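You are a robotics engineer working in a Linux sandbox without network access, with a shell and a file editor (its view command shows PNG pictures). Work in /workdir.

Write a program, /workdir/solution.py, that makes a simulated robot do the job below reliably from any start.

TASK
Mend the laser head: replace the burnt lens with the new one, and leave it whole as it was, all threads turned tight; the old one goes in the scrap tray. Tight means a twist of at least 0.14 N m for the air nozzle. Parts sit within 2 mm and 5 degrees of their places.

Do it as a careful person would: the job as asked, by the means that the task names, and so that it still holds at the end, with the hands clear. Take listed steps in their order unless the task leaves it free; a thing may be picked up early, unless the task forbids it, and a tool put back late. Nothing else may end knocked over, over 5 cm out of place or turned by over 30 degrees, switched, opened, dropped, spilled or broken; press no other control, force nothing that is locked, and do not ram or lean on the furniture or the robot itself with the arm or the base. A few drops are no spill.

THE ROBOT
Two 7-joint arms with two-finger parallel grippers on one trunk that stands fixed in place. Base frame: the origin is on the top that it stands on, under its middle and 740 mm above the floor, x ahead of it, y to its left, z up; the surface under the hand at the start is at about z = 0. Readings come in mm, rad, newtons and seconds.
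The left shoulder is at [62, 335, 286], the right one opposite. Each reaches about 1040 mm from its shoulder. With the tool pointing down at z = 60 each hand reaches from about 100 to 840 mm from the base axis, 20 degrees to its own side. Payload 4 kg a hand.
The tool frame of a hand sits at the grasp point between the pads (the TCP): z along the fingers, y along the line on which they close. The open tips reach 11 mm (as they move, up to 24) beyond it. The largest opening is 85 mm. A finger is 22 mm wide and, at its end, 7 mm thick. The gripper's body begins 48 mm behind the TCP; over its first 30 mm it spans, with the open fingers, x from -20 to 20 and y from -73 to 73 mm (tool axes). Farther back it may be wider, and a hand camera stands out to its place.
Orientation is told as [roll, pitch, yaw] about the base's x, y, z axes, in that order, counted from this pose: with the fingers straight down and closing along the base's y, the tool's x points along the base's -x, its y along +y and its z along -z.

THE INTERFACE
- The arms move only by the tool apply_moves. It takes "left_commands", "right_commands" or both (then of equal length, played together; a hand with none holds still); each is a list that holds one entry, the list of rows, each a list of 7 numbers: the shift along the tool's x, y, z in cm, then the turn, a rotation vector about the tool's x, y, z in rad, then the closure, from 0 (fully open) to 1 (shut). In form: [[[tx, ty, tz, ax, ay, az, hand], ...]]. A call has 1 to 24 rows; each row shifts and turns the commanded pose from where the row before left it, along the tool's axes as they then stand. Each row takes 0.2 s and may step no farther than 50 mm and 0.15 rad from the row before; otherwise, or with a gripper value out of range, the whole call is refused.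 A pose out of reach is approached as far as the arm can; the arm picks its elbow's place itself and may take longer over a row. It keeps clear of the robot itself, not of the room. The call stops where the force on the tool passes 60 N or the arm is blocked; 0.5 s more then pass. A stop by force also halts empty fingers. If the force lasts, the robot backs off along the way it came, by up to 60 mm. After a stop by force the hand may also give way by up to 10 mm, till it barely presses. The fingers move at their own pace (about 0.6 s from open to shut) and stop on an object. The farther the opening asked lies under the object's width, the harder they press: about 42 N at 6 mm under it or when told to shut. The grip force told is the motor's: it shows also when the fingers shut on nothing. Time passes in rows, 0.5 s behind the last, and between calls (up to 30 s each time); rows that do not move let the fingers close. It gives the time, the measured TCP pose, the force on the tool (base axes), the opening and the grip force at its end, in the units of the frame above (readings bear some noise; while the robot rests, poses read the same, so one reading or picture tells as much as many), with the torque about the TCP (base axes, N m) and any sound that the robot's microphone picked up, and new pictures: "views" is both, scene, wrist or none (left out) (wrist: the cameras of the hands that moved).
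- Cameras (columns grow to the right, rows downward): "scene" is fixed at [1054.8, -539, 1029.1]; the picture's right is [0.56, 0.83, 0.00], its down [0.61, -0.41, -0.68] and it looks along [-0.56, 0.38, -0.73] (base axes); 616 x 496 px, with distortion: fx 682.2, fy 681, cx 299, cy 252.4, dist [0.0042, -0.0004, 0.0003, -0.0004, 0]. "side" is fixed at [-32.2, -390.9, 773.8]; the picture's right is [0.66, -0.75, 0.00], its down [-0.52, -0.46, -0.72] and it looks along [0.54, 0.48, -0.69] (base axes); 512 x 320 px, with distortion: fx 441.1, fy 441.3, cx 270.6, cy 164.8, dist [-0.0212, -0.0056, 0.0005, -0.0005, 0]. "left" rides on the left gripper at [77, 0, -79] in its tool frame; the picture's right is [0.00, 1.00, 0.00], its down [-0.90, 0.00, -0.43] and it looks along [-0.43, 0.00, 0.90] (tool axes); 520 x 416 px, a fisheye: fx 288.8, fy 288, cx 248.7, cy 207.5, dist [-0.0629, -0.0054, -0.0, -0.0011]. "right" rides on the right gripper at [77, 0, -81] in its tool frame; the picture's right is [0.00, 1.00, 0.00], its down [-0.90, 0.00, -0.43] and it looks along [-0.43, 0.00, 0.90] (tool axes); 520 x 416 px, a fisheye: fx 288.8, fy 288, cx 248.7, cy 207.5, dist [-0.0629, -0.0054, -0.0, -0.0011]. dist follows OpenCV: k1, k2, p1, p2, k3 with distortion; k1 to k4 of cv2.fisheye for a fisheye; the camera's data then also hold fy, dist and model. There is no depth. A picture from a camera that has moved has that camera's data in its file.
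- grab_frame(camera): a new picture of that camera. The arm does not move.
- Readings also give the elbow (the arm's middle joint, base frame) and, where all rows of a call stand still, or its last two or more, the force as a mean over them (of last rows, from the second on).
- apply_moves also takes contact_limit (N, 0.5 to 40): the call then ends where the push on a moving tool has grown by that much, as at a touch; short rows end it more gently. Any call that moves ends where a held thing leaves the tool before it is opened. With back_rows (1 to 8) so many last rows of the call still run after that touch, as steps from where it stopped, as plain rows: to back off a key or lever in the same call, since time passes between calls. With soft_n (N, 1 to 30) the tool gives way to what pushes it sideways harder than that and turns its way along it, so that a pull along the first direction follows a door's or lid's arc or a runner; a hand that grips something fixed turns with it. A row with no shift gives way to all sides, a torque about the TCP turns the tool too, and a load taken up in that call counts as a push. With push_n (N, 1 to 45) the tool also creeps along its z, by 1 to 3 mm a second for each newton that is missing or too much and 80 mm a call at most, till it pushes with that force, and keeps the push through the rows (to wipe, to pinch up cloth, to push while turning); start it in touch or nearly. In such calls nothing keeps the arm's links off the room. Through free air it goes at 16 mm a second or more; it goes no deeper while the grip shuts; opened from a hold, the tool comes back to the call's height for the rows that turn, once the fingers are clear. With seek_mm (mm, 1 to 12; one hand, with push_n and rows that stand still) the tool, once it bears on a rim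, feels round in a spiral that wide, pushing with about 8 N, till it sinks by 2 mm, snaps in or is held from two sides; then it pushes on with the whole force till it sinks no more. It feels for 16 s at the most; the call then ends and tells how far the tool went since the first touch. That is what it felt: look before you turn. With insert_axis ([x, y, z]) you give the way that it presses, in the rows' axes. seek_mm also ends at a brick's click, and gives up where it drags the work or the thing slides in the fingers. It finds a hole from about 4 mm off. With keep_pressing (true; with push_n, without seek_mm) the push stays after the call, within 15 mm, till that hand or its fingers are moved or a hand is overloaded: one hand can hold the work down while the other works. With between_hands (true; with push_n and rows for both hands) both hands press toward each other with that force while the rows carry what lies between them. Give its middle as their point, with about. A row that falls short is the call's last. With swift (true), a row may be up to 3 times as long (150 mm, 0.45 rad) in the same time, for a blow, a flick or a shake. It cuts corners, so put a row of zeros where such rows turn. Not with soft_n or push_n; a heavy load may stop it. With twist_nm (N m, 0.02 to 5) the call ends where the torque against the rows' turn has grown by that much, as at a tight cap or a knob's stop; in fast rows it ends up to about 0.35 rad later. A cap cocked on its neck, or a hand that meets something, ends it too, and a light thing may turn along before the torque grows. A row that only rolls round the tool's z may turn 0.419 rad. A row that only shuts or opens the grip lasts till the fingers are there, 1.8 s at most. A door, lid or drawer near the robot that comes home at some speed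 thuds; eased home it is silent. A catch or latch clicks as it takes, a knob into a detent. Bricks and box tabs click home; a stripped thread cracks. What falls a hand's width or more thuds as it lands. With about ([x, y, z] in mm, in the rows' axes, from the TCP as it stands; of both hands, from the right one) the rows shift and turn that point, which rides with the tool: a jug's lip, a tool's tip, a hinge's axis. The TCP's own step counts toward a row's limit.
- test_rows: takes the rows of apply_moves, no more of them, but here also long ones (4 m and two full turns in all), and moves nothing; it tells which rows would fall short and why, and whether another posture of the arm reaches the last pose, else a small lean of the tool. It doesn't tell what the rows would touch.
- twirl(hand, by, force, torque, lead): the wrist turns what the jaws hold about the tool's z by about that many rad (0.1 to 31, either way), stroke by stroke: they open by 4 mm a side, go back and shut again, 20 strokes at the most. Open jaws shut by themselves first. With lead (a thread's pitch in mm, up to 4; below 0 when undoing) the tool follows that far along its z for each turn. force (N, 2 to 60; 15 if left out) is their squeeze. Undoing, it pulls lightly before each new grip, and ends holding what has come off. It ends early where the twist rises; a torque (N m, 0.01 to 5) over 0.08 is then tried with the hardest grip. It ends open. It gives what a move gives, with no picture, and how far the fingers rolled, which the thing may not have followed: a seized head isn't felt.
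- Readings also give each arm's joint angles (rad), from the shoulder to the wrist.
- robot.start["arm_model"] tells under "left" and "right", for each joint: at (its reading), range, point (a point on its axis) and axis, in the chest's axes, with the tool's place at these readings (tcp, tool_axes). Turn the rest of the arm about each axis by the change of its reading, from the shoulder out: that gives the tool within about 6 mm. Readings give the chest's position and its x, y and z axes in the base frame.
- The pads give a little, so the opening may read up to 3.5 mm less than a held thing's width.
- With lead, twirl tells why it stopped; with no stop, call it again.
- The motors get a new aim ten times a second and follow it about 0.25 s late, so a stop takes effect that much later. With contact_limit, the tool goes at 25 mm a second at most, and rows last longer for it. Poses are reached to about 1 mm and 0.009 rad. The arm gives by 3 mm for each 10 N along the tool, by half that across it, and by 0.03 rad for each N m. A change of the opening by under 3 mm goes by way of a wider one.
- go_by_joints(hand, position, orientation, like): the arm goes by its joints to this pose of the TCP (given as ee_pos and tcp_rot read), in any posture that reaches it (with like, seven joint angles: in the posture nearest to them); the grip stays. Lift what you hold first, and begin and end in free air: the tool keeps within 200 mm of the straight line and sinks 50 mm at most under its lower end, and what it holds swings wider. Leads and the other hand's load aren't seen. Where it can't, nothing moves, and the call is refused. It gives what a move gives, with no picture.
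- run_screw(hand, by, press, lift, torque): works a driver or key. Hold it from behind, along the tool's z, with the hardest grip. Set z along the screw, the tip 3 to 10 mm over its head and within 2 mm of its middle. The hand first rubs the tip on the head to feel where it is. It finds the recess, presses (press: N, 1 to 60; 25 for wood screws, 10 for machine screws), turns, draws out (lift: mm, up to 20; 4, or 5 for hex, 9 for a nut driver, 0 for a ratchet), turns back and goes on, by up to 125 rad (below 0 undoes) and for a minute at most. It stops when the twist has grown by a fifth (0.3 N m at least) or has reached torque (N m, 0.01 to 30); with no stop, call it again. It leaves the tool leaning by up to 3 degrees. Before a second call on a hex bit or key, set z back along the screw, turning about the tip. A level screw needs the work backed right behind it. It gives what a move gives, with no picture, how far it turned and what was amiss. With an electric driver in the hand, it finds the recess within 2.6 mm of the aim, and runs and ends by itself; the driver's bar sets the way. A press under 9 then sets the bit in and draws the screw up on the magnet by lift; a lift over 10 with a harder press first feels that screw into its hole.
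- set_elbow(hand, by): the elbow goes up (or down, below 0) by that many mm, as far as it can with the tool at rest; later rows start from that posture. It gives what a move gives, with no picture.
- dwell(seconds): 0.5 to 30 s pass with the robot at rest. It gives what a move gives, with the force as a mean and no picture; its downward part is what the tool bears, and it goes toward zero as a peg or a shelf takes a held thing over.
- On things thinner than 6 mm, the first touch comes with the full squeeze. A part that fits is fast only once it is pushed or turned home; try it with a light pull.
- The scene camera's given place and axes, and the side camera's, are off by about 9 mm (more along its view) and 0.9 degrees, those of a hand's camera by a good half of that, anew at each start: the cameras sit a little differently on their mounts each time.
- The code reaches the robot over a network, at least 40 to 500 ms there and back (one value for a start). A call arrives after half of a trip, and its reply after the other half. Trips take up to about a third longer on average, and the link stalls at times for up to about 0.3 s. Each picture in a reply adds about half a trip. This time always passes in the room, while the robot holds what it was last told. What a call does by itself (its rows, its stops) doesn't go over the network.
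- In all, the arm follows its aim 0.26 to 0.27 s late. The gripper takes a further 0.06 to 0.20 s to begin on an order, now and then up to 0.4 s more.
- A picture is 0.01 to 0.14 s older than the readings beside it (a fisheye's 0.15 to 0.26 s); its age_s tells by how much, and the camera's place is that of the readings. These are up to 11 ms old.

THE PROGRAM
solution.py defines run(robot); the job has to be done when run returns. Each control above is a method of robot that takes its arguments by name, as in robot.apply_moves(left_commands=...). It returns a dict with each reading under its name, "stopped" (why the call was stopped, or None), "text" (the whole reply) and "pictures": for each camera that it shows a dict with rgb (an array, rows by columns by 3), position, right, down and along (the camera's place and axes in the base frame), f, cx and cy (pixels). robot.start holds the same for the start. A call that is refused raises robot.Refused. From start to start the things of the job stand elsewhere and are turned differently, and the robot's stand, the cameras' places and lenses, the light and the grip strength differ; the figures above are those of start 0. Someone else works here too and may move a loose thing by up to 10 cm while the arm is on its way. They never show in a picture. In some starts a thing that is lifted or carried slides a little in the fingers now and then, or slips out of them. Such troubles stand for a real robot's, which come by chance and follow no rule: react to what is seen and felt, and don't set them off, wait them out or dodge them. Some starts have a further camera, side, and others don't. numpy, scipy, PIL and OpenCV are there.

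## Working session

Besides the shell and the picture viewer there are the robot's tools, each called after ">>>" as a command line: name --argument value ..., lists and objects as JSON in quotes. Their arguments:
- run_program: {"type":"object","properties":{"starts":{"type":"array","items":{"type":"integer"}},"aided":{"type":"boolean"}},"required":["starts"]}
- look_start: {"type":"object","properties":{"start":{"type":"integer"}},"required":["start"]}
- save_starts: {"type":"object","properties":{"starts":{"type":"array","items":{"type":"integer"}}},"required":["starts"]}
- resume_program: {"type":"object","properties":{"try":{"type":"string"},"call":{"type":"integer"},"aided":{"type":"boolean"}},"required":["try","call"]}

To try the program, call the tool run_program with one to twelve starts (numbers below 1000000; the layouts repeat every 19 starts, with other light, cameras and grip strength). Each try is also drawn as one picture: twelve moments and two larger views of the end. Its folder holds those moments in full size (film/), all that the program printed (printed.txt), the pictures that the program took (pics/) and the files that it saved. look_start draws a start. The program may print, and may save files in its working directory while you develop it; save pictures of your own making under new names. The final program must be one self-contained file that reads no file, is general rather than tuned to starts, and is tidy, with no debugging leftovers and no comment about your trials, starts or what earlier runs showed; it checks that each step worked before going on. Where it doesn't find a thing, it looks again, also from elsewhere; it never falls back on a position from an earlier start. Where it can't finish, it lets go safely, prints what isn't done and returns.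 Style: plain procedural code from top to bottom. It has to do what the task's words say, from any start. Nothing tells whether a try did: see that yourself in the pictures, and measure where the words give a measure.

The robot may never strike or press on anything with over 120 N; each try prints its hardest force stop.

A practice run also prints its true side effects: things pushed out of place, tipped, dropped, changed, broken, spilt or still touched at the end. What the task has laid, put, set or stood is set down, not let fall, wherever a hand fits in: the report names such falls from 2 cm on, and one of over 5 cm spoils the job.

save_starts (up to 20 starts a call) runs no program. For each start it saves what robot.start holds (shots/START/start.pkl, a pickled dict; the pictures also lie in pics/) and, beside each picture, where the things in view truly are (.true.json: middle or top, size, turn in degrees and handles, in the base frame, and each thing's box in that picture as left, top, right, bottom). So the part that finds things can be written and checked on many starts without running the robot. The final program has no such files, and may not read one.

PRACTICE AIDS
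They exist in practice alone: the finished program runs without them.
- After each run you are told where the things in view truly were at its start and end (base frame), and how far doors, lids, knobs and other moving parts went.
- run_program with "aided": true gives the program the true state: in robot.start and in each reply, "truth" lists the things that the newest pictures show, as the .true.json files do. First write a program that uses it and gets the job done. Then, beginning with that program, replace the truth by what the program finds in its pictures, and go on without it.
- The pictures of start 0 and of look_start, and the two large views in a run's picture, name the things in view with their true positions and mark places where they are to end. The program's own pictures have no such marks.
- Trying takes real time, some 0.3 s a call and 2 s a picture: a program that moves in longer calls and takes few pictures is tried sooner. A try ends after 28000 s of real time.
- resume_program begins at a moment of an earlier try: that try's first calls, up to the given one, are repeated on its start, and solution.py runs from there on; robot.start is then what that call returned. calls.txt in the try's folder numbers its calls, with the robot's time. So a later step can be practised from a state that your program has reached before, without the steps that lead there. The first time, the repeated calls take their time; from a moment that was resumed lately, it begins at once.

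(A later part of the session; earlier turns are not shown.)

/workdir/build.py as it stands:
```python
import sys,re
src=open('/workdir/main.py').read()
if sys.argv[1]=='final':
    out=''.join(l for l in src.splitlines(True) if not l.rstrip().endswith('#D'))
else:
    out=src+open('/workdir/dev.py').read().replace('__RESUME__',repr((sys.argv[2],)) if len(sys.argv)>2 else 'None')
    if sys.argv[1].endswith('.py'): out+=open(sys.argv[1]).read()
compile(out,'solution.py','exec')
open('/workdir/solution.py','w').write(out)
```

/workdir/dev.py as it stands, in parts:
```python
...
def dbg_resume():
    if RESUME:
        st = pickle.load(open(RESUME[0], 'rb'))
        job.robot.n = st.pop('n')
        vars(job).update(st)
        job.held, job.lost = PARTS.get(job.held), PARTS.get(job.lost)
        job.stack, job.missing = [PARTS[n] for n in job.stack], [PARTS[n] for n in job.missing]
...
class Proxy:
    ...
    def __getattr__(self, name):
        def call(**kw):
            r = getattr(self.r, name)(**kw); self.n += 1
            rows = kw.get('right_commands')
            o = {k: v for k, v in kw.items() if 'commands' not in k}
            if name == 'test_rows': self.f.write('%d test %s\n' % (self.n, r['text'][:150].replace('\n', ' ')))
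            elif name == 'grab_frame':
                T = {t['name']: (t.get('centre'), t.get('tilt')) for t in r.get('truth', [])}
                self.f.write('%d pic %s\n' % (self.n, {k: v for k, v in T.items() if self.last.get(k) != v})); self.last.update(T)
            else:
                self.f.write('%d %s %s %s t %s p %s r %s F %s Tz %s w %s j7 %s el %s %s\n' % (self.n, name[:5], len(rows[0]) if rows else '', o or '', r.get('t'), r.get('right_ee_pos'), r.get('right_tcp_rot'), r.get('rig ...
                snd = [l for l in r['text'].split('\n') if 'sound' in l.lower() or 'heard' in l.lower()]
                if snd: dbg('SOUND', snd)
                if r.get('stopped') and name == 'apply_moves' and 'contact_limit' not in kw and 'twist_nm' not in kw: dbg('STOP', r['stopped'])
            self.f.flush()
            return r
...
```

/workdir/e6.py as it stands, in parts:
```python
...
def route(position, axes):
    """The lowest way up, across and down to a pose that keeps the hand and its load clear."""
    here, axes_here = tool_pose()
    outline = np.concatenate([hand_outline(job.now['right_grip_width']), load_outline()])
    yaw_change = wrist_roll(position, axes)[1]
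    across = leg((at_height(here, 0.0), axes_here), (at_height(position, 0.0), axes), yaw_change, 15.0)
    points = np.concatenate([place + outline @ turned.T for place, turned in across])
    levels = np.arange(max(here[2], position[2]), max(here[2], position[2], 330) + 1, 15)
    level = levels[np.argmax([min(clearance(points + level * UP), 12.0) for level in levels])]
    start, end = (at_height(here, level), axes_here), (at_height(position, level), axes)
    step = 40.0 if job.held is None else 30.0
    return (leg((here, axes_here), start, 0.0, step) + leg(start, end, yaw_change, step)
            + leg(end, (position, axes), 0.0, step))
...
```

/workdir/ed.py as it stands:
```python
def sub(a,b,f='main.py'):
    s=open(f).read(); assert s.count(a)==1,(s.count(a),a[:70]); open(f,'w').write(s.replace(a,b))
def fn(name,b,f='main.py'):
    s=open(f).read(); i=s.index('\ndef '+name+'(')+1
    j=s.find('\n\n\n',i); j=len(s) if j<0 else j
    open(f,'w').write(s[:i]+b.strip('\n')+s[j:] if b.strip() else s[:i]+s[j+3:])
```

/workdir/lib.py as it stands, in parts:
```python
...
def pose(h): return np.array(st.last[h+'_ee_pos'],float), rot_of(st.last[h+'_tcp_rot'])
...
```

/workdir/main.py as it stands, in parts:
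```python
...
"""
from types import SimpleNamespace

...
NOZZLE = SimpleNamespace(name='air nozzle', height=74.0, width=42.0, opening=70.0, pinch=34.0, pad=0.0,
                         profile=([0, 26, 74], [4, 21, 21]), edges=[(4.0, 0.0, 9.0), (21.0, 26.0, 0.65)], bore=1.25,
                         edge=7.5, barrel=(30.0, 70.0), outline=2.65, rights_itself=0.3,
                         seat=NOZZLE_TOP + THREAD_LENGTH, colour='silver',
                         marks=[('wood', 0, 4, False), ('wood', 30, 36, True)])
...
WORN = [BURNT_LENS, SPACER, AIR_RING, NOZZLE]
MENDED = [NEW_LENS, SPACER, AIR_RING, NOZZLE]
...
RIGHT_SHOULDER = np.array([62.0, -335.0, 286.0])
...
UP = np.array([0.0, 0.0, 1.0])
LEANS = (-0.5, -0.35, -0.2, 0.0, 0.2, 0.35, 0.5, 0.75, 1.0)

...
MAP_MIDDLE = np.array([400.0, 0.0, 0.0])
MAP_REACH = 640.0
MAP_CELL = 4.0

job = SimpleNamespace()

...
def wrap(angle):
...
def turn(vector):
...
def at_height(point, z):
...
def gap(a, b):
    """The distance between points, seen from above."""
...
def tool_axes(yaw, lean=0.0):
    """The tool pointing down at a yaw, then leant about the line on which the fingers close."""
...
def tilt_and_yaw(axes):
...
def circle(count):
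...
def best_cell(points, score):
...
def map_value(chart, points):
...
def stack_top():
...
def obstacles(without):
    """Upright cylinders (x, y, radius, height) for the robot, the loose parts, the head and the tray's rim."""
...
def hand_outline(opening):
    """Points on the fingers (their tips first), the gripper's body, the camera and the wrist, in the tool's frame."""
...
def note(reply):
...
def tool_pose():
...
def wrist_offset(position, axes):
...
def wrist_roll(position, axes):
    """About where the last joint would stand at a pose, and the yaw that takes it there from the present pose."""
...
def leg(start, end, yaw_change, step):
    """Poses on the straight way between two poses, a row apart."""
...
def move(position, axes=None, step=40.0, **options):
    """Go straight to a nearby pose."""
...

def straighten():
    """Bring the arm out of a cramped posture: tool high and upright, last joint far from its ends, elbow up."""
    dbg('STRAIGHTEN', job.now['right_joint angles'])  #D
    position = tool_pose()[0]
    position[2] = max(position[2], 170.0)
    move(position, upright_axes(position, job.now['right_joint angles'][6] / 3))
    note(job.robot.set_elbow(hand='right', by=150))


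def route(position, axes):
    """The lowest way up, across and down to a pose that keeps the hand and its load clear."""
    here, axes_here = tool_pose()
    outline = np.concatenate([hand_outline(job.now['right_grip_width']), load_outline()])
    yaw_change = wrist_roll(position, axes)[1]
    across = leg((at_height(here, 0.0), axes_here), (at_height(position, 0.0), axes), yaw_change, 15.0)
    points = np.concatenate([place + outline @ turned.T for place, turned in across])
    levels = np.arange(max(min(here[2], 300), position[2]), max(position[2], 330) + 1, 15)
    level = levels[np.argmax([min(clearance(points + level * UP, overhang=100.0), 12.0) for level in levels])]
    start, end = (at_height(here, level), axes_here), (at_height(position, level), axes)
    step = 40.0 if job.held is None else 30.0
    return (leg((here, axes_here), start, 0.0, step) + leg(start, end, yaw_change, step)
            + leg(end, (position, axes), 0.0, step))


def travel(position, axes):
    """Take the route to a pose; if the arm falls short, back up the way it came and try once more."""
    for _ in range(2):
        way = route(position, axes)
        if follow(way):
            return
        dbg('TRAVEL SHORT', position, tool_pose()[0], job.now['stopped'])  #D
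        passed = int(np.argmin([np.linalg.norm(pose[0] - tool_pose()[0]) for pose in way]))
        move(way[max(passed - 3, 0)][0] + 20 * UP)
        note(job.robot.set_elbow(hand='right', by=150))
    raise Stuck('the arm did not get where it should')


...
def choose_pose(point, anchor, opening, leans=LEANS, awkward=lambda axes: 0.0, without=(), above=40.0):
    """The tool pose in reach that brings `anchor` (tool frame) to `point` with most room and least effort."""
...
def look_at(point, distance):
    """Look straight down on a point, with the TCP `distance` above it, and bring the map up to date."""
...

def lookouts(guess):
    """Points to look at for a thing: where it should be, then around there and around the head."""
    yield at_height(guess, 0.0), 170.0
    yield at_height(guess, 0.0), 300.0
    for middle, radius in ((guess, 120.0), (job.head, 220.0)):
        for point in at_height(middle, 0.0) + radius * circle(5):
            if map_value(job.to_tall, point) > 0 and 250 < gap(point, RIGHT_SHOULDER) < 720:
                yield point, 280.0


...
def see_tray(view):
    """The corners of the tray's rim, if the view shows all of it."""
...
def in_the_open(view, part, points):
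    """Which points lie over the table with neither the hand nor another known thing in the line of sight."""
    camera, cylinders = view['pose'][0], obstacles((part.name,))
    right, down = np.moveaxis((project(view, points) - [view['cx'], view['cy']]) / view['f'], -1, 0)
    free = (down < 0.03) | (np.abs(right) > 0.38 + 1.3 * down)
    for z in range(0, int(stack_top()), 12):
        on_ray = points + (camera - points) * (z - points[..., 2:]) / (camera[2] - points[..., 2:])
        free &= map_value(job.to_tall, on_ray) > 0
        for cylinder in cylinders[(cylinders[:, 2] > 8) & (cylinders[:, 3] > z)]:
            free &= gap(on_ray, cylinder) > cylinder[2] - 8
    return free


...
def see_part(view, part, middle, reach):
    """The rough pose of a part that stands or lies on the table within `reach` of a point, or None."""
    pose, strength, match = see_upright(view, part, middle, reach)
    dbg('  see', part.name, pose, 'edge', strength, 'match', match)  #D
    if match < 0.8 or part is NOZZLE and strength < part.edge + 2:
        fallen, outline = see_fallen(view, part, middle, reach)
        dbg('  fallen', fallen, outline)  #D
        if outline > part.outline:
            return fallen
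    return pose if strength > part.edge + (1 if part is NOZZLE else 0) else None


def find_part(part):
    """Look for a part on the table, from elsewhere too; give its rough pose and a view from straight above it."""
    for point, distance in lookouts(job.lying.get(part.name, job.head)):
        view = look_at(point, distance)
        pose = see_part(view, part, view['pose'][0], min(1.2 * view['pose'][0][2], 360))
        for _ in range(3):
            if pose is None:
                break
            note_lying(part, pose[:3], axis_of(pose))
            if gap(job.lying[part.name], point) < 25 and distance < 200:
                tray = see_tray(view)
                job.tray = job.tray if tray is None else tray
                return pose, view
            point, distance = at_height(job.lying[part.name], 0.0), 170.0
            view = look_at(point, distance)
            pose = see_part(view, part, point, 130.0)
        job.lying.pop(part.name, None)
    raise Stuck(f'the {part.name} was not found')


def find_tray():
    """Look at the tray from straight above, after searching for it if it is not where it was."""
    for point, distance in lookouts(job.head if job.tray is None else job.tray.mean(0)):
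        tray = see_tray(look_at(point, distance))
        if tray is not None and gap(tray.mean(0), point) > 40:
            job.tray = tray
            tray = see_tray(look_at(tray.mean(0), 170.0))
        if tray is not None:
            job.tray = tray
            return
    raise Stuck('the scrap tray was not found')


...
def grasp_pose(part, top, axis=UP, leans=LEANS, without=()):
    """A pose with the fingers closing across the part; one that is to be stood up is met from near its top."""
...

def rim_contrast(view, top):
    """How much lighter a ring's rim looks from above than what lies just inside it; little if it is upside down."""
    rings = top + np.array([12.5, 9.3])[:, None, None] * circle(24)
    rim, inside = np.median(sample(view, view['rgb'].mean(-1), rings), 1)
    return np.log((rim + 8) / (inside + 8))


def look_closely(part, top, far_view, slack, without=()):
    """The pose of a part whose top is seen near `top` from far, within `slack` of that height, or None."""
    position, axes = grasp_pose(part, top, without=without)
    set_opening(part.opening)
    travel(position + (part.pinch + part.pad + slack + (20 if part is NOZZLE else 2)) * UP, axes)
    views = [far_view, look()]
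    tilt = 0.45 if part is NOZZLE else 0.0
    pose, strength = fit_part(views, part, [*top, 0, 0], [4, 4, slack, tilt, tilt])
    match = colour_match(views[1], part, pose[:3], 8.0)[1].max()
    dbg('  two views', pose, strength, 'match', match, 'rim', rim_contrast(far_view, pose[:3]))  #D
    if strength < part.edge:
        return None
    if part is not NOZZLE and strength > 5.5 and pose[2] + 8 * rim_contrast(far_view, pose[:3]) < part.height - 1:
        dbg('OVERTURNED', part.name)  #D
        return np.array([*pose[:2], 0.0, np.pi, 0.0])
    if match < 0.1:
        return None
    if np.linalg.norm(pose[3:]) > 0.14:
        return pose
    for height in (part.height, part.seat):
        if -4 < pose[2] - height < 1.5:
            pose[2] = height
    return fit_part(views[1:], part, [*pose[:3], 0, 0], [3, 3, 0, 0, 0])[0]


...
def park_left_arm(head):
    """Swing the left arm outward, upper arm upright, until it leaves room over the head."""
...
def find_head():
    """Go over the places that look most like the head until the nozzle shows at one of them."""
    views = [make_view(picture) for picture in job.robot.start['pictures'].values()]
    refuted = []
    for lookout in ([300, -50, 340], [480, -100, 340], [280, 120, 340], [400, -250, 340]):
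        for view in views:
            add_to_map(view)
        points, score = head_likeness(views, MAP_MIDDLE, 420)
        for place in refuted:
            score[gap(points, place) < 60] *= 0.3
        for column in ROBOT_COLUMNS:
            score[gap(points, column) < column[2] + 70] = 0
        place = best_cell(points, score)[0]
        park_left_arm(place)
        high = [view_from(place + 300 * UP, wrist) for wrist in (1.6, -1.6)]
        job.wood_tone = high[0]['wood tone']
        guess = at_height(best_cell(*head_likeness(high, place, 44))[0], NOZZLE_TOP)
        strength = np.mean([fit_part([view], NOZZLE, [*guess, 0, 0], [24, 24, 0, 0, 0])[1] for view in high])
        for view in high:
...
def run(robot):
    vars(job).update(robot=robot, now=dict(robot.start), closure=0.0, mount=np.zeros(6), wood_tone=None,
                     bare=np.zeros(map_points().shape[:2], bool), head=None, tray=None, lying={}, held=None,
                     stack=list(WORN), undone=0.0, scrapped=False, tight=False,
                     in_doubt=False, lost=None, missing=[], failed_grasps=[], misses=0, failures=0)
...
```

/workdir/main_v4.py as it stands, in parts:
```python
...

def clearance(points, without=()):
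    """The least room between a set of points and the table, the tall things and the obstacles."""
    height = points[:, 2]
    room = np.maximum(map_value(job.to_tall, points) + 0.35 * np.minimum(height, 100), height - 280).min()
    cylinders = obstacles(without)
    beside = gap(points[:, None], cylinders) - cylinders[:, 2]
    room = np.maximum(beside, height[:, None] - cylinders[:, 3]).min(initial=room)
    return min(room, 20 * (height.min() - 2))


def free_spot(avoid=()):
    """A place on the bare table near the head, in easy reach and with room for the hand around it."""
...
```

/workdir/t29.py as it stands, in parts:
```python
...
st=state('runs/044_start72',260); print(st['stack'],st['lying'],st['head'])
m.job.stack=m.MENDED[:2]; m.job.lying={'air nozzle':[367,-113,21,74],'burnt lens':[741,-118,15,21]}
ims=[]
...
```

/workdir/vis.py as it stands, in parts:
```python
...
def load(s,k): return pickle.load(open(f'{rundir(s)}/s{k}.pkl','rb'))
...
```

View /workdir/pics/a.png

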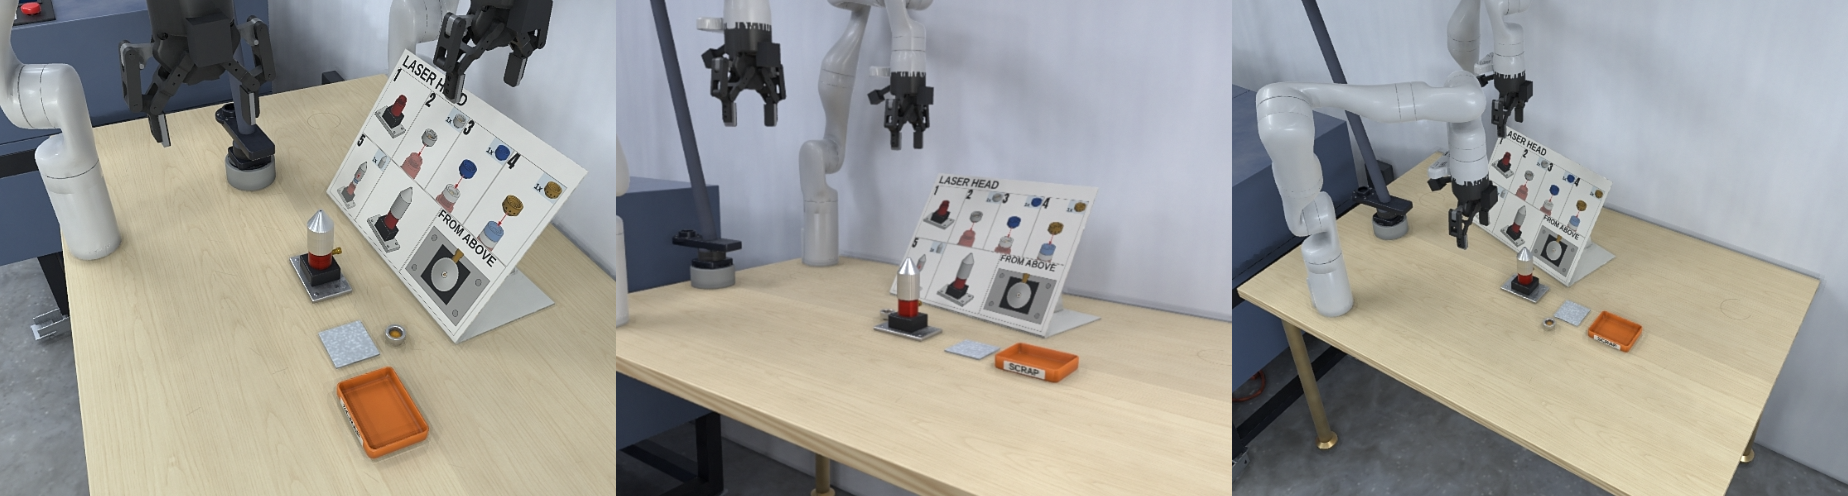

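```bash
cd /workdir && cat > t30.py <<'E'
import sys, importlib, numpy as np, glob, json, pickle
from multiprocessing import Pool
m=importlib.import_module(sys.argv[1]); m.dbg=lambda *a:None
LF={}
for s in range(19,38):
    for f in glob.glob(f'shots/{s}/**/*.true.json',recursive=True):
        j=json.load(open(f)); j=j if isinstance(j,list) else j.get('things',j)
        for t in j:
            if t['name']=='leaflet': LF[s%19]=t
            if t['name']=='new lens': LF[s%19,'lens']=t['centre']
def board_gap(P,t):
    q=(P-[*t['centre'][:2],0])@m.turn(np.radians(t['yaw'])*m.UP)
    u=np.array([0,140,265.])/np.hypot(140,265); n=np.array([0,-u[2],u[1]]); q=q-[0,-96,0]
    a=np.maximum(abs(q[:,0])-210,0); b=np.maximum(np.maximum(-q@u,q@u-299),0); c=q@n
    return np.sqrt(a*a+b*b+c*c).min()
def one(d):
    s=int(d.split('start')[1]); t=LF[s%19]
    st=pickle.load(open(sorted(glob.glob(d+'/state_*.pkl'))[-1],'rb')); vars(m.job).update(st)
    m.job.held=None; m.job.stack=m.MENDED[:1]; m.job.lying={}; m.job.failed_grasps=[]; m.job.centre=m.job.head
    rng=np.random.default_rng(s); m.reachable=lambda p,a,h: 255<np.linalg.norm(m.wrist_offset(p,a))<720; m.straighten=lambda:None
    def setpose(p,a,j7): m.job.now={'right_ee_pos':p,'right_tcp_rot':m.Rotation.from_matrix(a@m.DOWN).as_euler('xyz'),'right_joint angles':[0]*6+[j7],'right_grip_width':48.}
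    setpose(m.job.head+[0,0,80],m.tool_axes(0.),0.)
    out=[]
    def go(p,a):
        W=m.route(p,a); here=m.tool_pose(); G=999
        for q in W:
            yc=m.wrap(m.tilt_and_yaw(q[1])[1]-m.tilt_and_yaw(here[1])[1])
            for pp,aa in m.leg(here,q,yc,6.): G=min(G,board_gap(pp+m.hand_outline(48.)@aa.T,t))
            here=q
        top=max(q[0][2] for q in W); setpose(p,a,m.wrist_roll(p,a)[0]); return G,top
    for k in range(24):
        c,r=(np.array(LF[s%19,'lens']),100) if k<10 else (m.job.head,330)
        while True:
            pt=m.at_height(c+r*np.sqrt(rng.random())*m.circle(360)[rng.integers(360)],0)
            if m.map_value(m.job.to_tall,pt)>15 and 230<m.gap(pt,m.RIGHT_SHOULDER)<740 and m.gap(pt,m.job.head)>60 and board_gap(pt[None],t)<(999 if k<10 else 200): break
        try:
            g1,t1=go(*m.choose_pose(pt,np.array([70.,0,170.]),48.,above=0.))
            p,a=m.grasp_pose(m.SPACER,pt+17*m.UP); g2,t2=go(p+35*m.UP,a)
            g2=min(g2,board_gap(p+m.hand_outline(48.)@a.T,t))
            g3,t3=go(m.at_height(m.job.head,150),m.tool_axes(m.tilt_and_yaw(a)[1]))
            out.append((k<10,min(g1,g2,g3),max(t1,t2),t3))
        except m.Stuck: out.append((k<10,np.nan,0,0))
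    return s%19,np.array(out)
ds={}
for d in sorted(glob.glob('runs/037_*')+glob.glob('runs/041_*')):
    if 'start45' not in d: ds[int(d.split('start')[1])%19]=d
with Pool(8) as P: R=P.map(one,list(ds.values()))
A=np.concatenate([r for _,r in R])
for near in (1,0):
    B=A[A[:,0]==near]; print('near lens' if near else 'anywhere',len(B),'stuck',np.isnan(B[:,1]).sum(),'gap<4',(B[:,1]<4).sum(),'gap<10',(B[:,1]<10).sum(),'high>200',(B[:,2]>200).sum(),'carry>160',(B[:,3]>160).sum())
print({k:(int((r[:,1]<4).sum()),int(np.isnan(r[:,1]).sum())) for k,r in R})
E
nproc; time OMP_NUM_THREADS=1 python t30.py main_v6
```

```text
2
near lens 190 stuck 1 gap<4 0 gap<10 11 high>200 19 carry>160 0
anywhere 266 stuck 0 gap<4 18 gap<10 28 high>200 0 carry>160 2
{0: (0, 0), 1: (0, 0), 2: (2, 0), 3: (2, 0), 4: (1, 0), 5: (0, 0), 6: (0, 0), 8: (2, 0), 9: (0, 0), 10: (2, 0), 11: (0, 0), 12: (0, 0), 13: (0, 0), 14: (1, 0), 15: (1, 0), 16: (1, 0), 17: (1, 0), 18: (1, 1), 7: (4, 0)}
real	2m52.803s
user	5m25.143s
sys	0m9.185s
```

```bash
cd /workdir && python - <<'E'
from ed import *
fn('clearance','''
def clearance(points, without=()):
    """The least room between points and the table, the obstacles and the tall things, which lean away from the work."""
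    height = points[:, 2]
    share = np.minimum(0.42 * height / (gap(points, job.centre) + 1), 1)
    room = np.maximum(map_value(job.to_tall, points + share[:, None] * (job.centre - points)), height - TALL).min()
    cylinders = obstacles(without)
    beside = gap(points[:, None], cylinders) - cylinders[:, 2]
    room = np.maximum(beside, height[:, None] - cylinders[:, 3]).min(initial=room)
    return min(room, 20 * (height.min() - 2))
''')
sub("clearance(points + level * UP, overhang=100.0)","clearance(points + level * UP)")
sub("MAP_CELL = 4.0\n","MAP_CELL = 4.0\nTALL = 280.0\n")
sub("""        place = best_cell(points, score)[0]
        park_left_arm(place)""","""        job.centre = place = best_cell(points, score)[0]
        park_left_arm(place)""")
sub("head=None, tray=None, lying={}, held=None,\n                     stack=list(WORN),","centre=MAP_MIDDLE, head=None, tray=None, lying={},\n                     held=None, stack=list(WORN),")
E
time OMP_NUM_THREADS=1 python t30.py main
```

```text
near lens 190 stuck 1 gap<4 2 gap<10 9 high>200 19 carry>160 0
anywhere 266 stuck 0 gap<4 6 gap<10 17 high>200 17 carry>160 15
{0: (1, 0), 1: (0, 0), 2: (0, 0), 3: (1, 0), 4: (1, 0), 5: (0, 0), 6: (1, 0), 8: (1, 0), 9: (0, 0), 10: (0, 0), 11: (0, 0), 12: (0, 0), 13: (0, 0), 14: (0, 0), 15: (1, 0), 16: (0, 0), 17: (0, 0), 18: (1, 1), 7: (1, 0)}
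real	2m37.443s
user	4m59.631s
sys	0m7.616s
```

```bash
cd /workdir && python - <<'E'
s=open('t30.py').read()
s=s.replace("top=max(q[0][2] for q in W); setpose","top=max(q[0][2] for q in W)\n        if G<6 or top>230: print(s%19,k,'from',m.tool_pose()[0].round(),'to',p.round(),'lean %.2f'%np.linalg.norm(m.tilt_and_yaw(a)[0]),'top',round(top),'G',round(G),'end gap',round(board_gap(p+m.hand_outline(48.)@a.T,t)),'end room',round(m.clearance(p+m.hand_outline(48.)@a.T)),'route room',round(min(m.clearance(q[0]+m.hand_outline(48.)@q[1].T) for q in W)),'pt',round(m.map_value(m.job.to_tall,pt)))\n        setpose")
open('t30.py','w').write(s)
E
time OMP_NUM_THREADS=1 python t30.py main | sort -n | cut -c1-170
```

```text
0 22 from [ 32. 117.  64.] to [321. -13. 150.] lean 0.00 top 255 G 58 end gap 128 end room 40 route room -18 pt 70
0 22 from [128.  61. 153.] to [ 32. 117.  64.] lean 0.50 top 243 G 57 end gap 57 end room 4 route room -20 pt 70
anywhere 266 stuck 0 gap<4 6 gap<10 17 high>200 17 carry>160 15
near lens 190 stuck 1 gap<4 2 gap<10 9 high>200 19 carry>160 0
{0: (1, 0), 1: (0, 0), 2: (0, 0), 3: (1, 0), 4: (1, 0), 5: (0, 0), 6: (1, 0), 8: (1, 0), 9: (0, 0), 10: (0, 0), 11: (0, 0), 12: (0, 0), 13: (0, 0), 14: (0, 0), 15: (1, 0)
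2 12 from [ 564. -130.  136.] to [563. -15.  64.] lean 0.50 top 331 G 28 end gap 77 end room 8 route room -18 pt 24
2 12 from [337. 178. 150.] to [ 564. -130.  136.] lean 0.35 top 315 G 42 end gap 97 end room 20 route room 14 pt 24
2 12 from [563. -15.  64.] to [337. 178. 150.] lean 0.00 top 330 G 28 end gap 100 end room 40 route room -20 pt 24
2 15 from [422. -68.  66.] to [337. 178. 150.] lean 0.00 top 255 G 49 end gap 109 end room 40 route room 17 pt 132
2 21 from [401. -50. 153.] to [464.  20.  64.] lean 0.50 top 318 G 13 end gap 31 end room 6 route room -11 pt 25
2 21 from [464.  20.  64.] to [337. 178. 150.] lean 0.00 top 330 G 13 end gap 102 end room 40 route room -11 pt 25
4 20 from [151. 230.  66.] to [321. -13. 150.] lean 0.00 top 285 G 33 end gap 162 end room 40 route room -4 pt 93
4 20 from [168. 130. 153.] to [151. 230.  66.] lean 0.00 top 243 G 33 end gap 42 end room 12 route room -4 pt 93
7 12 from [417. -40. 136.] to [521.  13.  64.] lean 0.50 top 331 G 1 end gap 10 end room -20 route room -32 pt 20
7 12 from [521.  13.  64.] to [287. 228. 150.] lean 0.00 top 330 G 1 end gap 167 end room 40 route room -30 pt 20
7 18 from [406. -72. 153.] to [480. -12.  65.] lean 0.35 top 318 G 23 end gap 25 end room -4 route room -8 pt 51
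7 18 from [480. -12.  65.] to [287. 228. 150.] lean 0.00 top 300 G 23 end gap 170 end room 40 route room -9 pt 51
7 19 from [413.  87. 153.] to [446. -13.  66.] lean 0.20 top 258 G 44 end gap 44 end room 9 route room -6 pt 54
7 19 from [446. -13.  66.] to [287. 228. 150.] lean 0.00 top 255 G 46 end gap 167 end room 40 route room -6 pt 54
8 11 from [ 350. -171.  170.] to [ 413. -149.   66.] lean 0.20 top 245 G 49 end gap 49 end room 20 route room 14 pt 92
13 23 from [226.  73.  66.] to [472. -63. 150.] lean 0.00 top 255 G 53 end gap 121 end room 40 route room -11 pt 85
13 23 from [238.   5. 170.] to [226.  73.  66.] lean 0.00 top 245 G 53 end gap 54 end room -4 route room -11 pt 85
14 10 from [431. -43. 153.] to [517.  -1.  64.] lean 0.50 top 318 G 20 end gap 39 end room 12 route room -12 pt 33
14 10 from [517.  -1.  64.] to [337. 178. 150.] lean 0.00 top 330 G 20 end gap 127 end room 40 route room -16 pt 33
15 23 from [591. -39. 153.] to [629.  52.  65.] lean 0.35 top 318 G 1 end gap 1 end room -13 route room -17 pt 29
15 23 from [629.  52.  65.] to [471. -63. 150.] lean 0.00 top 315 G 2 end gap 108 end room 40 route room -20 pt 29
16 11 from [117. 153. 153.] to [216. 133.  66.] lean 0.20 top 243 G 53 end gap 53 end room 14 route room 9 pt 84
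16 11 from [472. -63. 150.] to [117. 153. 153.] lean 0.20 top 258 G 96 end gap 102 end room 20 route room 17 pt 84
17 15 from [ 371. -159.  153.] to [432. -85.  65.] lean 0.35 top 318 G 37 end gap 37 end room 11 route room -4 pt 64
17 15 from [432. -85.  65.] to [287. 178. 150.] lean 0.00 top 300 G 38 end gap 121 end room 40 route room 4 pt 64
17 20 from [ 418. -179.  170.] to [ 383. -118.   66.] lean 0.00 top 245 G 64 end gap 64 end room 11 route room 8 pt 111
17 20 from [287. 178. 150.] to [ 418. -179.  170.] lean 0.00 top 245 G 109 end gap 125 end room 24 route room 13 pt 111
real	2m31.901s
user	4m48.872s
sys	0m7.527s
```

```bash
cd /workdir && sed -i 's/if G<6 or top>230: print(/if G<4 or top>200 and k<10: print(/' t30.py && time OMP_NUM_THREADS=1 python -u t30.py main | sort -n | cut -c1-170
```

```text
0 0 from [321. -13. 219.] to [597. -52. 170.] lean 0.00 top 219 G 161 end gap 169 end room 88 route room 88 pt 152
[237. 129. 219.] to [180.  33. 170.] lean 0.00 top 219 G 214 end gap 239 end room 26 route room 26 pt 259
anywhere 266 stuck 0 gap<4 6 gap<10 17 high>200 17 carry>160 15
near lens 190 stuck 1 gap<4 2 gap<10 9 high>200 19 carry>160 0
pt 178
{0: (1, 0), 1: (0, 0), 2: (0, 0), 3: (1, 0), 4: (1, 0), 5: (0, 0), 6: (1, 0), 8: (1, 0), 9: (0, 0), 10: (0, 0), 11: (0, 0), 12: (0, 0), 13: (0, 0), 14: (0, 0), 15: (1, 0)
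3 0 from [287. 178. 219.] to [424. 136. 170.] lean 0.00 top 219 G 39 end gap 39 end room 27 route room 27 pt 53
4 0 from [321. -13. 219.] to [558. -15. 170.] lean 0.00 top 219 G 163 end gap 163 end room 99 route room 99 pt 148
5 0 from 2 0 from [237. 128. 219.] to [337. 178. 219.] to [168. 111. 170.] [278.  68. 170.]lean 0.00  lean 0.00top  top 219219  GG  147243  end gapend gap  159 276end roo
6 0 from [236.  28. 219.] to [301. 106. 170.] lean 0.00 top 219 G 148 end gap 148 end room 60 route room 60 pt 172
7 0 from [287. 228. 219.] to [426. 204. 170.] lean 0.00 top 219 G 73 end gap 73 end room 68 route room 54 pt 92
7 12 from [417. -40. 136.] to [521.  13.  64.] lean 0.50 top 331 G 1 end gap 10 end room -20 route room -32 pt 20
7 12 from [521.  13.  64.] to [287. 228. 150.] lean 0.00 top 330 G 1 end gap 167 end room 40 route room -30 pt 20
8 0 from 1 0 from [237. 228. 219.] to [360. 160. 170.] lean 0.00 top 219 G 114 end gap 114 end room 85 route room 11 pt 137
9 0 from [237. 129. 219.] to [290. -77. 170.] lean 0.00 top 219 G 155 end gap 155 end room 104 route room 93 pt 183
10 0 from [287. 178. 219.] to [231.  16. 170.] lean 0.00 top 219 G 193 end gap 220 end room 76 route room 76 pt 112
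11 0 from [472. -63. 219.] to [ 695. -145.  170.] lean 0.00 top 219 G 176 end gap 196 end room 113 route room 109 pt 159
12 0 from [571. -63. 219.] to [ 547. -103.  170.] lean 0.00 top 219 G 194 end gap 211 end room 60 route room 60 pt 223
13 0 from [472. -63. 219.] to [ 687. -112.  170.] lean 0.00 top 219 G 140 end gap 140 end room 62 route room 62 pt 84
14 0 from [337. 178. 219.] to [289. 215. 170.] lean 0.00 top 219 G 174 end gap 201 end room 60 route room 60 pt 154
15 0 from [471. -63. 219.] to [ 652. -171.  170.] lean 0.00 top 219 G 135 end gap 181 end room 80 route room 72 pt 173
15 23 from [591. -39. 153.] to [629.  52.  65.] lean 0.35 top 318 G 1 end gap 1 end room -13 route room -17 pt 29
15 23 from [629.  52.  65.] to [471. -63. 150.] lean 0.00 top 315 G 2 end gap 108 end room 40 route room -20 pt 29
16 0 from [472. -63. 219.] to [613.  21. 170.] lean 0.00 top 219 G 105 end gap 105 end room 72 route room 72 pt 56
17 0 from [287. 178. 219.] to [204. -20. 170.] lean 0.00 top 219 G 167 end gap 235 end room 49 route room 49 pt 260
18 0 from [237.  29. 219.] to [-126.  -96.  153.] lean 0.20 top 219 G 251 end gap 511 end room 16 route room -49 pt 141
real	2m41.427s
user	5m8.079s
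sys	0m7.628s
```

```bash
cd /workdir && python - <<'E'
from ed import *
fn('straighten','''
def straighten():
    """Bring the arm out of a cramped posture: draw the tool up, or else back, then go by the joints to an easy one."""
    dbg('STRAIGHTEN', job.now['right_joint angles'])  #D
    for way in (UP, -tool_pose()[1][:, 2], UP):
        if tool_pose()[0][2] < 240:
            move(tool_pose()[0] + (260 - tool_pose()[0][2]) * way, step=30.0)
    if tool_pose()[0][2] > 190:
        note(job.robot.go_by_joints(hand='right', **EASY_POSE))
    else:
        note(job.robot.set_elbow(hand='right', by=150))
''')
sub("""LEANS = (-0.5,""","""EASY_POSE = dict(position=[330.0, -100.0, 300.0], orientation=[0.0, 0.0, -2.2],
                 like=[0.0, 0.2, -0.8, 1.7, 0.1, 1.3, 0.0])
LEANS = (-0.5,""")
sub("""        move(way[max(passed - 3, 0)][0] + 20 * UP)
        note(job.robot.set_elbow(hand='right', by=150))
""","""        move(way[max(passed - 3, 0)][0] + 20 * UP)
        straighten()
""")
sub("if the arm falls short, back up the way it came and try once more.","if the arm falls short, back up the way it came, straighten it and try once more.")
sub("for z in range(0, int(stack_top()), 12):","for z in np.arange(0, min(camera[2], TALL), 12):")
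sub("""    dbg('  see', part.name, pose, 'edge', strength, 'match', match)  #D
""","""    dbg('  see', part.name, pose, 'edge', strength, 'match', match)  #D
""")
sub("""        if outline > part.outline:
            return fallen
""","""        if outline > part.outline:
            return fallen
        if outline < 2 and match < 0.3:
            return None
""")
sub("""    if part is not NOZZLE and strength > 5.5 and pose[2] + 8 * rim_contrast(far_view, pose[:3]) < part.height - 1:
""","""    if part is not NOZZLE and strength > 5.5 and max(pose[2] - part.height, -4) + 8 * rim_contrast(far_view, pose) < -1:
""")
sub("rings = top + np.array([12.5, 9.3])","rings = pose[:3] + np.array([12.5, 9.3])")
sub("def rim_contrast(view, top):","def rim_contrast(view, pose):")
sub("""    for height in (part.height, part.seat):
        if -4 < pose[2] - height < 1.5:
            pose[2] = height
""","""    if pose[2] < part.height + 1.5:
        pose[2] = part.height
    elif -4 < pose[2] - part.seat < 1.5:
        pose[2] = part.seat
""")
fn('lookouts','''
def look_around(guess):
    """Views of where a thing should be, then of what lies around there and around the head, as far as in reach."""
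    lookouts = [(at_height(guess, 0.0), 170.0), (at_height(guess, 0.0), 300.0)]
    for middle, radius in ((guess, 120.0), (job.head, 220.0)):
        lookouts += [(point, 280.0) for point in at_height(middle, 0.0) + radius * circle(5)
                     if map_value(job.to_tall, point) > 0 and 250 < gap(point, RIGHT_SHOULDER) < 720]
    for point, distance in lookouts:
        with suppress(Stuck):
            yield look_at(point, distance), point, distance
''')
sub("from types import SimpleNamespace","from contextlib import suppress\nfrom types import SimpleNamespace")
sub("""    for point, distance in lookouts(job.lying.get(part.name, job.head)):
        view = look_at(point, distance)
""","""    for view, point, distance in look_around(job.lying.get(part.name, job.head)):
""")
sub("""    for point, distance in lookouts(job.head if job.tray is None else job.tray.mean(0)):
        tray = see_tray(look_at(point, distance))
""","""    for view, point, _ in look_around(job.head if job.tray is None else job.tray.mean(0)):
        tray = see_tray(view)
""")
E
sed -i 's/m.job.stack=m.MENDED\[:2\];/m.job.centre=m.job.head; m.job.stack=m.MENDED[:2];/' t29.py; python t29.py | grep -v "see air\|fallen"; grep -n "^def in_the_open" -A 13 main.py; awk 'length>120 && !/#D$/' main.py
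```

```text
['new lens', 'spacer'] {'air nozzle': [np.float64(379.83651126437445), np.float64(-133.69885661653072), np.float64(21.00000000000001), np.float64(73.39879497383333)], 'air ring': [np.float64(462.2144859097773), np.float64(-210.40004100039607), np.float64(15.00000000000012), np.float64(17.0)], 'burnt lens': [np.float64(743.2207596886606), np.float64(-115.70062745908562), np.float64(15.000000000000114), np.float64(17.0)]} [471.74 -62.42 139.  ]
332 [480.46 -60.25 257.5 ]
  -> None
337 [497.28 -22.43 256.9 ]
  -> None
341 [471.61 -28.27 256.73]
  -> None
345 [501.08 -32.44 257.79]
  -> None
358 [471.08 -29.1  386.59]
  -> None
370 [590.96 -25.17 367.6 ]
  -> None
414 [544.72 207.85 222.2 ]
  -> None
423 [654.09  71.58 292.05]
  -> None
499 [472.85 -73.03 296.68]
  -> None
504 [ 472.84 -145.62  237.08]
  -> None
661:def in_the_open(view, part, points):
662-    """Which points lie over the table with neither the hand nor another known thing in the line of sight."""
663-    camera, cylinders = view['pose'][0], obstacles((part.name,))
664-    right, down = np.moveaxis((project(view, points) - [view['cx'], view['cy']]) / view['f'], -1, 0)
665-    free = (down < 0.03) | (np.abs(right) > 0.38 + 1.3 * down)
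666-    for z in np.arange(0, min(camera[2], TALL), 12):
667-        on_ray = points + (camera - points) * (z - points[..., 2:]) / (camera[2] - points[..., 2:])
668-        free &= map_value(job.to_tall, on_ray) > 0
669-        for cylinder in cylinders[(cylinders[:, 2] > 8) & (cylinders[:, 3] > z)]:
670-            free &= gap(on_ray, cylinder) > cylinder[2] - 8
671-    return free
672-
673-
674-def see_standing(view, part, points, match):
```

```bash
cd /workdir && sed -i "s/        vars(job).update(st)/        vars(job).update(st); job.centre = job.head/" dev.py && sed -i "s/ j7 %s el %s %s\\\\n' % (self.n/ j7 %s el %s %s J %s\\\\n' % (self.n/; s/r.get('stopped') or ''))/r.get('stopped') or '', np.round(r.get('right_joint angles', [0]), 1).tolist()))/" dev.py && grep -n "J %s" dev.py | cut -c1-80 && python build.py dev /workdir/runs/044_start75/state_182.pkl
```

```text
44:                self.f.write('%d %s %s %s t %s p %s r %s F %s Tz %s w %s j7 %
```

>>> resume_program --try "044_start75" --call 199

```text
start 75: the program ran to its end; ended at 521 s after 181 calls; force stops 0; side effects: none; picture: runs/046_start75/film.png
truly, at the start (base frame, mm): new lens middle [37.0, -113.0, 9.0], turned 157.0 degrees; air nozzle middle [237.0, 28.0, 102.0], turned -96.0 degrees; head scrap top [127.0, -168.0, 4.0], turned -77.0 degrees; leaflet middle [517.0, -71.0, 133.0], turned -98.0 degrees
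truly, at the end (base frame, mm): new lens middle [237.0, 29.0, 79.0], turned 155.0 degrees; air nozzle middle [237.0, 28.0, 102.0], turned -116.0 degrees; burnt lens middle [126.0, -170.0, 13.0], turned 172.0 degrees; head scrap top [127.0, -168.0, 4.0], turned -77.0 degrees; scrap tray middle [127.0, -168.0, 11.0], turned -77.0 degrees; leaflet middle [517.0, -71.0, 133.0], turned -98.0 degrees
 193 TRAVEL SHORT [ 62.83 -54.28 183.7 ] [ 58.5 -61.2 181.9] None
 194 STRAIGHTEN [2.489, 0.974, 2.37, 2.454, -0.829, 1.763, -0.595]
The laser head is mended.
 363 end t 520.700 real 243
```

```bash
cd /workdir && head -30 runs/046_start75/log.txt | cut -c1-170; head -60 runs/046_start75/trace.txt | grep -v ' test ' | cut -c1-250 | head -32
```

```text
 182 == fit the new lens t 272.700 real 0
 183   pose [ -19.31 -145.53  170.  ] yaw -2.618 tilt [ 0. -0.] cost 1.224 rank 0
 186   see new lens [ 67.63 -60.    17.     0.     0.  ] edge 7.311 match 0.999
 192   pose [ 62.83 -54.28 183.7 ] yaw 2.269 tilt [0.27 0.22] cost 19.533 rank 5
 193 TRAVEL SHORT [ 62.83 -54.28 183.7 ] [ 58.5 -61.2 181.9] None
 194 STRAIGHTEN [2.489, 0.974, 2.37, 2.454, -0.829, 1.763, -0.595]
 199   see new lens [ 68.13 -60.91  17.     0.     0.  ] edge 7.125 match 0.990
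 200   pose [ 71.85 -61.57  33.12] yaw 2.967 tilt [0.03 0.2 ] cost 26.416 rank 0
 204   two views [ 67.65 -59.68  16.33   0.     0.  ] 7.378 match 0.801 rim 0.432
 208   grip new lens 29.600 33.900 hold [-0.88  0.   15.07] -0.199 [0.5, -0.3, -0.8]
 210   pose [240.9   28.04 108.1 ] yaw 2.967 tilt [0.03 0.2 ] cost 7.960 rank 0
 213   hold new lens [-0.88  0.   15.07] shift [ 0.17  0.43 -0.03] lean 0.007 edge 8.166
 216   above [ 0.2  -0.28  8.88]
 218   down [-0.5   0.22  3.28] [1.4, -0.8, 1.0]
 221   down [-0.1  -0.38 -0.12] [-0.5, 0.0, -0.3]
 225   is_at new lens [ 0.37 -0.69 -0.08] edge 8.544 colour 1.000
 225 == fit the spacer t 333.000 real 67
 226   pose [226.97 -60.03 170.  ] yaw 2.967 tilt [ 0. -0.] cost 0.000 rank 0
 229   see spacer [295.81 -71.96  17.     0.     0.  ] edge 6.183 match 0.962
 229   tray [ 133.64 -165.27] [ 93.31 108.54] 12.095 8580.000
 230   pose [295.81 -71.96  33.5 ] yaw 2.793 tilt [ 0. -0.] cost 0.088 rank 0
 234   two views [295.74 -71.91  15.7    0.     0.  ] 7.083 match 1.000 rim 0.400
 240   grip spacer 29.500 27.800 hold [-0.28 -0.   13.5 ] 0.005 [-0.3, 0.1, 0.3]
 242   pose [237.32  28.63 119.  ] yaw 2.793 tilt [-0. -0.] cost 0.202 rank 0
 245   hold spacer [-0.28 -0.   13.5 ] shift [-0.91  0.34 -0.01] lean -0.032 edge 7.484
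 250   above [ 0.16 -0.31  7.09]
 252   down [-0.56  0.6  -0.1 ] [-0.9, -0.5, 1.0]
 256   is_at spacer [ 0.29 -0.98  0.  ] edge 8.122 colour 1.000
 256 == fit the air ring t 366.900 real 104
 257   pose [136.95 153.23 170.  ] yaw 2.967 tilt [ 0. -0.] cost 0.086 rank 0
184 apply 12  t 276.2 p [-21.1, -144.8, 174.8] r [0.004, 0.003, -2.619] F [0.0, -0.3, 0.0] Tz -0.03 w 39.5 j7 0.075 el 491.1  J [3.1, 1.0, 2.3, 2.4, -0.7, 1.6, 0.1]
185 dwell  {'seconds': 0.5} t 277.2 p [-21.0, -144.8, 174.8] r [0.004, 0.002, -2.621] F [-0.7, 0.1, 0.2] Tz -0.01 w 39.5 j7 0.075 el 489.9  J [3.1, 1.0, 2.3, 2.4, -0.7, 1.6, 0.1]
186 pic {}
193 apply 15  t 284.4 p [58.5, -61.2, 181.9] r [-0.037, -0.326, 2.374] F [0.3, -0.1, 0.0] Tz 0.01 w 39.5 j7 -0.548 el 510.3  J [2.4, 1.0, 2.2, 2.4, -0.9, 1.7, -0.5]
194 apply 1  t 285.2 p [37.7, -81.6, 203.4] r [-0.04, -0.325, 2.376] F [0.4, 0.3, -0.7] Tz 0.01 w 39.5 j7 -0.595 el 522.2  J [2.5, 1.0, 2.4, 2.5, -0.8, 1.8, -0.6]
195 apply 2  t 286.2 p [35.9, -80.5, 261.4] r [-0.039, -0.325, 2.376] F [-0.9, 0.8, -0.1] Tz 0.03 w 39.5 j7 -0.752 el 545.1  J [2.6, 0.9, 2.5, 2.3, -0.8, 1.8, -0.8]
196 go_by  {'hand': 'right', 'position': [330.0, -100.0, 300.0], 'orientation': [0.0, 0.0, -2.2], 'like': [0.0, 0.2, -0.8, 1.7, 0.1, 1.3, 0.0]} t 295.3 p [329.7, -100.0, 300.0] r [-0.002, -0.002, -2.197] F [-0.2, 0.5, -0.3] Tz 0.02 w 39.5 j7 0.08 el 
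197 apply 21  t 300.9 p [61.8, -52.0, 183.3] r [0.002, -0.349, 2.268] F [-0.2, 0.3, 0.2] Tz -0.04 w 39.5 j7 -1.82 el 704.6  J [-0.1, 0.1, -1.3, 2.4, -0.4, 0.6, -1.8]
198 dwell  {'seconds': 0.5} t 301.9 p [61.7, -52.1, 183.2] r [-0.002, -0.347, 2.269] F [-0.4, 0.4, 0.0] Tz 0.02 w 39.5 j7 -1.819 el 707.6  J [-0.1, 0.1, -1.3, 2.4, -0.4, 0.6, -1.8]
199 pic {}
201 apply 1  t 304.2 p [61.7, -52.1, 183.2] r [-0.002, -0.347, 2.269] F [-0.4, -0.1, 0.9] Tz 0.0 w 47.6 j7 -1.819 el 705.9  J [-0.1, 0.1, -1.3, 2.4, -0.4, 0.6, -1.8]
202 apply 11  t 307.0 p [71.9, -63.1, 67.3] r [0.004, -0.203, 2.969] F [0.2, -0.3, 0.1] Tz -0.01 w 47.6 j7 -1.972 el 649.4  J [0.7, 0.5, -0.7, 2.4, 0.4, 0.4, -2.0]
203 dwell  {'seconds': 0.5} t 308.1 p [71.9, -63.0, 67.7] r [0.0, -0.199, 2.967] F [-0.3, -0.3, -0.6] Tz -0.01 w 47.6 j7 -1.977 el 647.4  J [0.7, 0.5, -0.7, 2.4, 0.4, 0.4, -2.0]
204 pic {}
205 apply 1  t 309.9 p [71.9, -59.8, 66.8] r [0.0, -0.199, 2.967] F [-0.2, 0.5, 0.8] Tz 0.02 w 47.6 j7 -1.977 el 646.9  J [0.8, 0.5, -0.7, 2.4, 0.4, 0.4, -2.0]
206 apply 8 {'contact_limit': 6.0} t 312.1 p [73.9, -61.6, 31.6] r [0.001, -0.199, 2.967] F [-0.1, 0.0, -0.2] Tz 0.02 w 47.6 j7 -2.019 el 629.6  J [0.9, 0.6, -0.5, 2.4, 0.5, 0.2, -2.0]
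207 apply 1  t 312.9 p [72.0, -59.9, 31.8] r [0.0, -0.199, 2.967] F [0.1, 0.4, -0.3] Tz 0.02 w 47.6 j7 -2.025 el 629.4  J [0.9, 0.6, -0.5, 2.4, 0.5, 0.2, -2.0]
208 apply 1  t 314.6 p [71.9, -59.9, 31.6] r [0.0, -0.199, 2.967] F [0.5, -0.3, -0.8] Tz -0.01 w 29.6 j7 -2.025 el 630.1  J [0.9, 0.6, -0.5, 2.4, 0.5, 0.2, -2.0]
209 apply 3  t 315.8 p [72.1, -59.0, 56.0] r [0.0, -0.199, 2.967] F [0.0, 0.3, 0.0] Tz -0.02 w 29.6 j7 -2.035 el 639.3  J [0.8, 0.6, -0.7, 2.4, 0.5, 0.3, -2.0]
211 apply 11  t 318.8 p [241.2, 25.1, 129.0] r [0.0, -0.199, 2.967] F [-0.2, -1.0, -0.2] Tz 0.0 w 29.6 j7 -1.592 el 618.2  J [0.4, 0.7, -0.9, 1.8, 0.4, 0.9, -1.6]
212 dwell  {'seconds': 0.5} t 319.9 p [241.0, 25.1, 129.1] r [0.0, -0.199, 2.967] F [-0.4, 0.0, 0.0] Tz -0.03 w 29.6 j7 -1.592 el 618.2  J [0.4, 0.7, -0.9, 1.8, 0.4, 0.9, -1.6]
213 pic {}
214 apply 2  t 321.5 p [242.0, 29.0, 109.2] r [0.0, -0.199, 2.967] F [-0.2, 0.4, -0.5] Tz 0.0 w 29.6 j7 -1.606 el 607.1  J [0.4, 0.7, -0.9, 1.9, 0.4, 0.9, -1.6]
215 apply 1  t 322.3 p [240.3, 29.4, 109.4] r [0.0, -0.199, 2.967] F [0.0, 0.8, -0.2] Tz -0.01 w 29.6 j7 -1.609 el 609.4  J [0.4, 0.7, -0.9, 1.9, 0.4, 0.9, -1.6]
216 apply 1  t 323.1 p [241.1, 28.2, 110.5] r [0.0, -0.199, 2.967] F [0.7, 0.5, 0.1] Tz 0.0 w 29.6 j7 -1.606 el 607.1  J [0.4, 0.7, -0.9, 1.9, 0.4, 0.9, -1.6]
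217 apply 6 {'contact_limit': 4.0} t 324.7 p [240.0, 28.2, 105.0] r [0.001, -0.197, 2.967] F [0.7, 0.4, -0.2] Tz 0.04 w 29.6 j7 -1.611 el 606.8 stopped in row 5 (right hand): the force on the tool changed by as much as was asked; the commanded pose n
218 apply 4 {'contact_limit': 4.0} t 325.9 p [240.4, 28.7, 104.9] r [0.001, -0.197, 2.967] F [1.4, -0.8, 1.0] Tz 0.0 w 29.6 j7 -1.609 el 606.2 stopped in row 3 (right hand): the force on the tool changed by as much as was asked; the commanded pose no
219 apply 4 {'contact_limit': 4.0} t 327.1 p [241.0, 28.0, 104.3] r [0.001, -0.197, 2.967] F [1.7, -0.7, -0.6] Tz 0.01 w 29.6 j7 -1.607 el 605.7 stopped in row 3 (right hand): the force on the tool changed by as much as was asked; the commanded pose 
220 apply 3 {'contact_limit': 4.0} t 328.4 p [240.8, 28.1, 101.5] r [0.001, -0.199, 2.967] F [-0.5, -0.6, 0.2] Tz 0.0 w 29.6 j7 -1.607 el 602.7 stopped in row 3 (right hand): the force on the tool changed by as much as was asked; the commanded pose n
221 apply 2 {'contact_limit': 4.0} t 329.5 p [240.8, 28.1, 101.5] r [0.001, -0.199, 2.967] F [-0.5, 0.0, -0.3] Tz 0.03 w 29.6 j7 -1.606 el 605.4 stopped in row 2 (right hand): the force on the tool changed by as much as was asked; the commanded pose 
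222 apply 1  t 330.6 p [240.4, 29.1, 101.7] r [0.001, -0.199, 2.967] F [0.1, 0.0, -0.1] Tz -0.02 w 48.1 j7 -1.607 el 604.5  J [0.4, 0.7, -0.8, 1.9, 0.4, 0.8, -1.6]
223 apply 4  t 332.0 p [240.1, 28.6, 133.6] r [0.0, -0.197, 2.967] F [0.4, 0.2, -0.5] Tz 0.02 w 48.1 j7 -1.576 el 618.6  J [0.4, 0.7, -0.9, 1.8, 0.4, 0.9, -1.6]
```

```bash
cd /workdir && python - <<'E'
import pickle
st=pickle.load(open('runs/044_start75/state_302.pkl','rb')); print({k:st[k] for k in ('held','hold_top','hold_axis','closure','failures','in_doubt')})
E
python build.py dev /workdir/runs/044_start75/state_302.pkl
```

```text
{'held': 'new lens', 'hold_top': array([-12.79485059,   0.        ,  26.45789648]), 'hold_axis': array([-0.84362655,  0.        ,  0.53693039]), 'closure': 0.7529411764705882, 'failures': 2, 'in_doubt': True}
```

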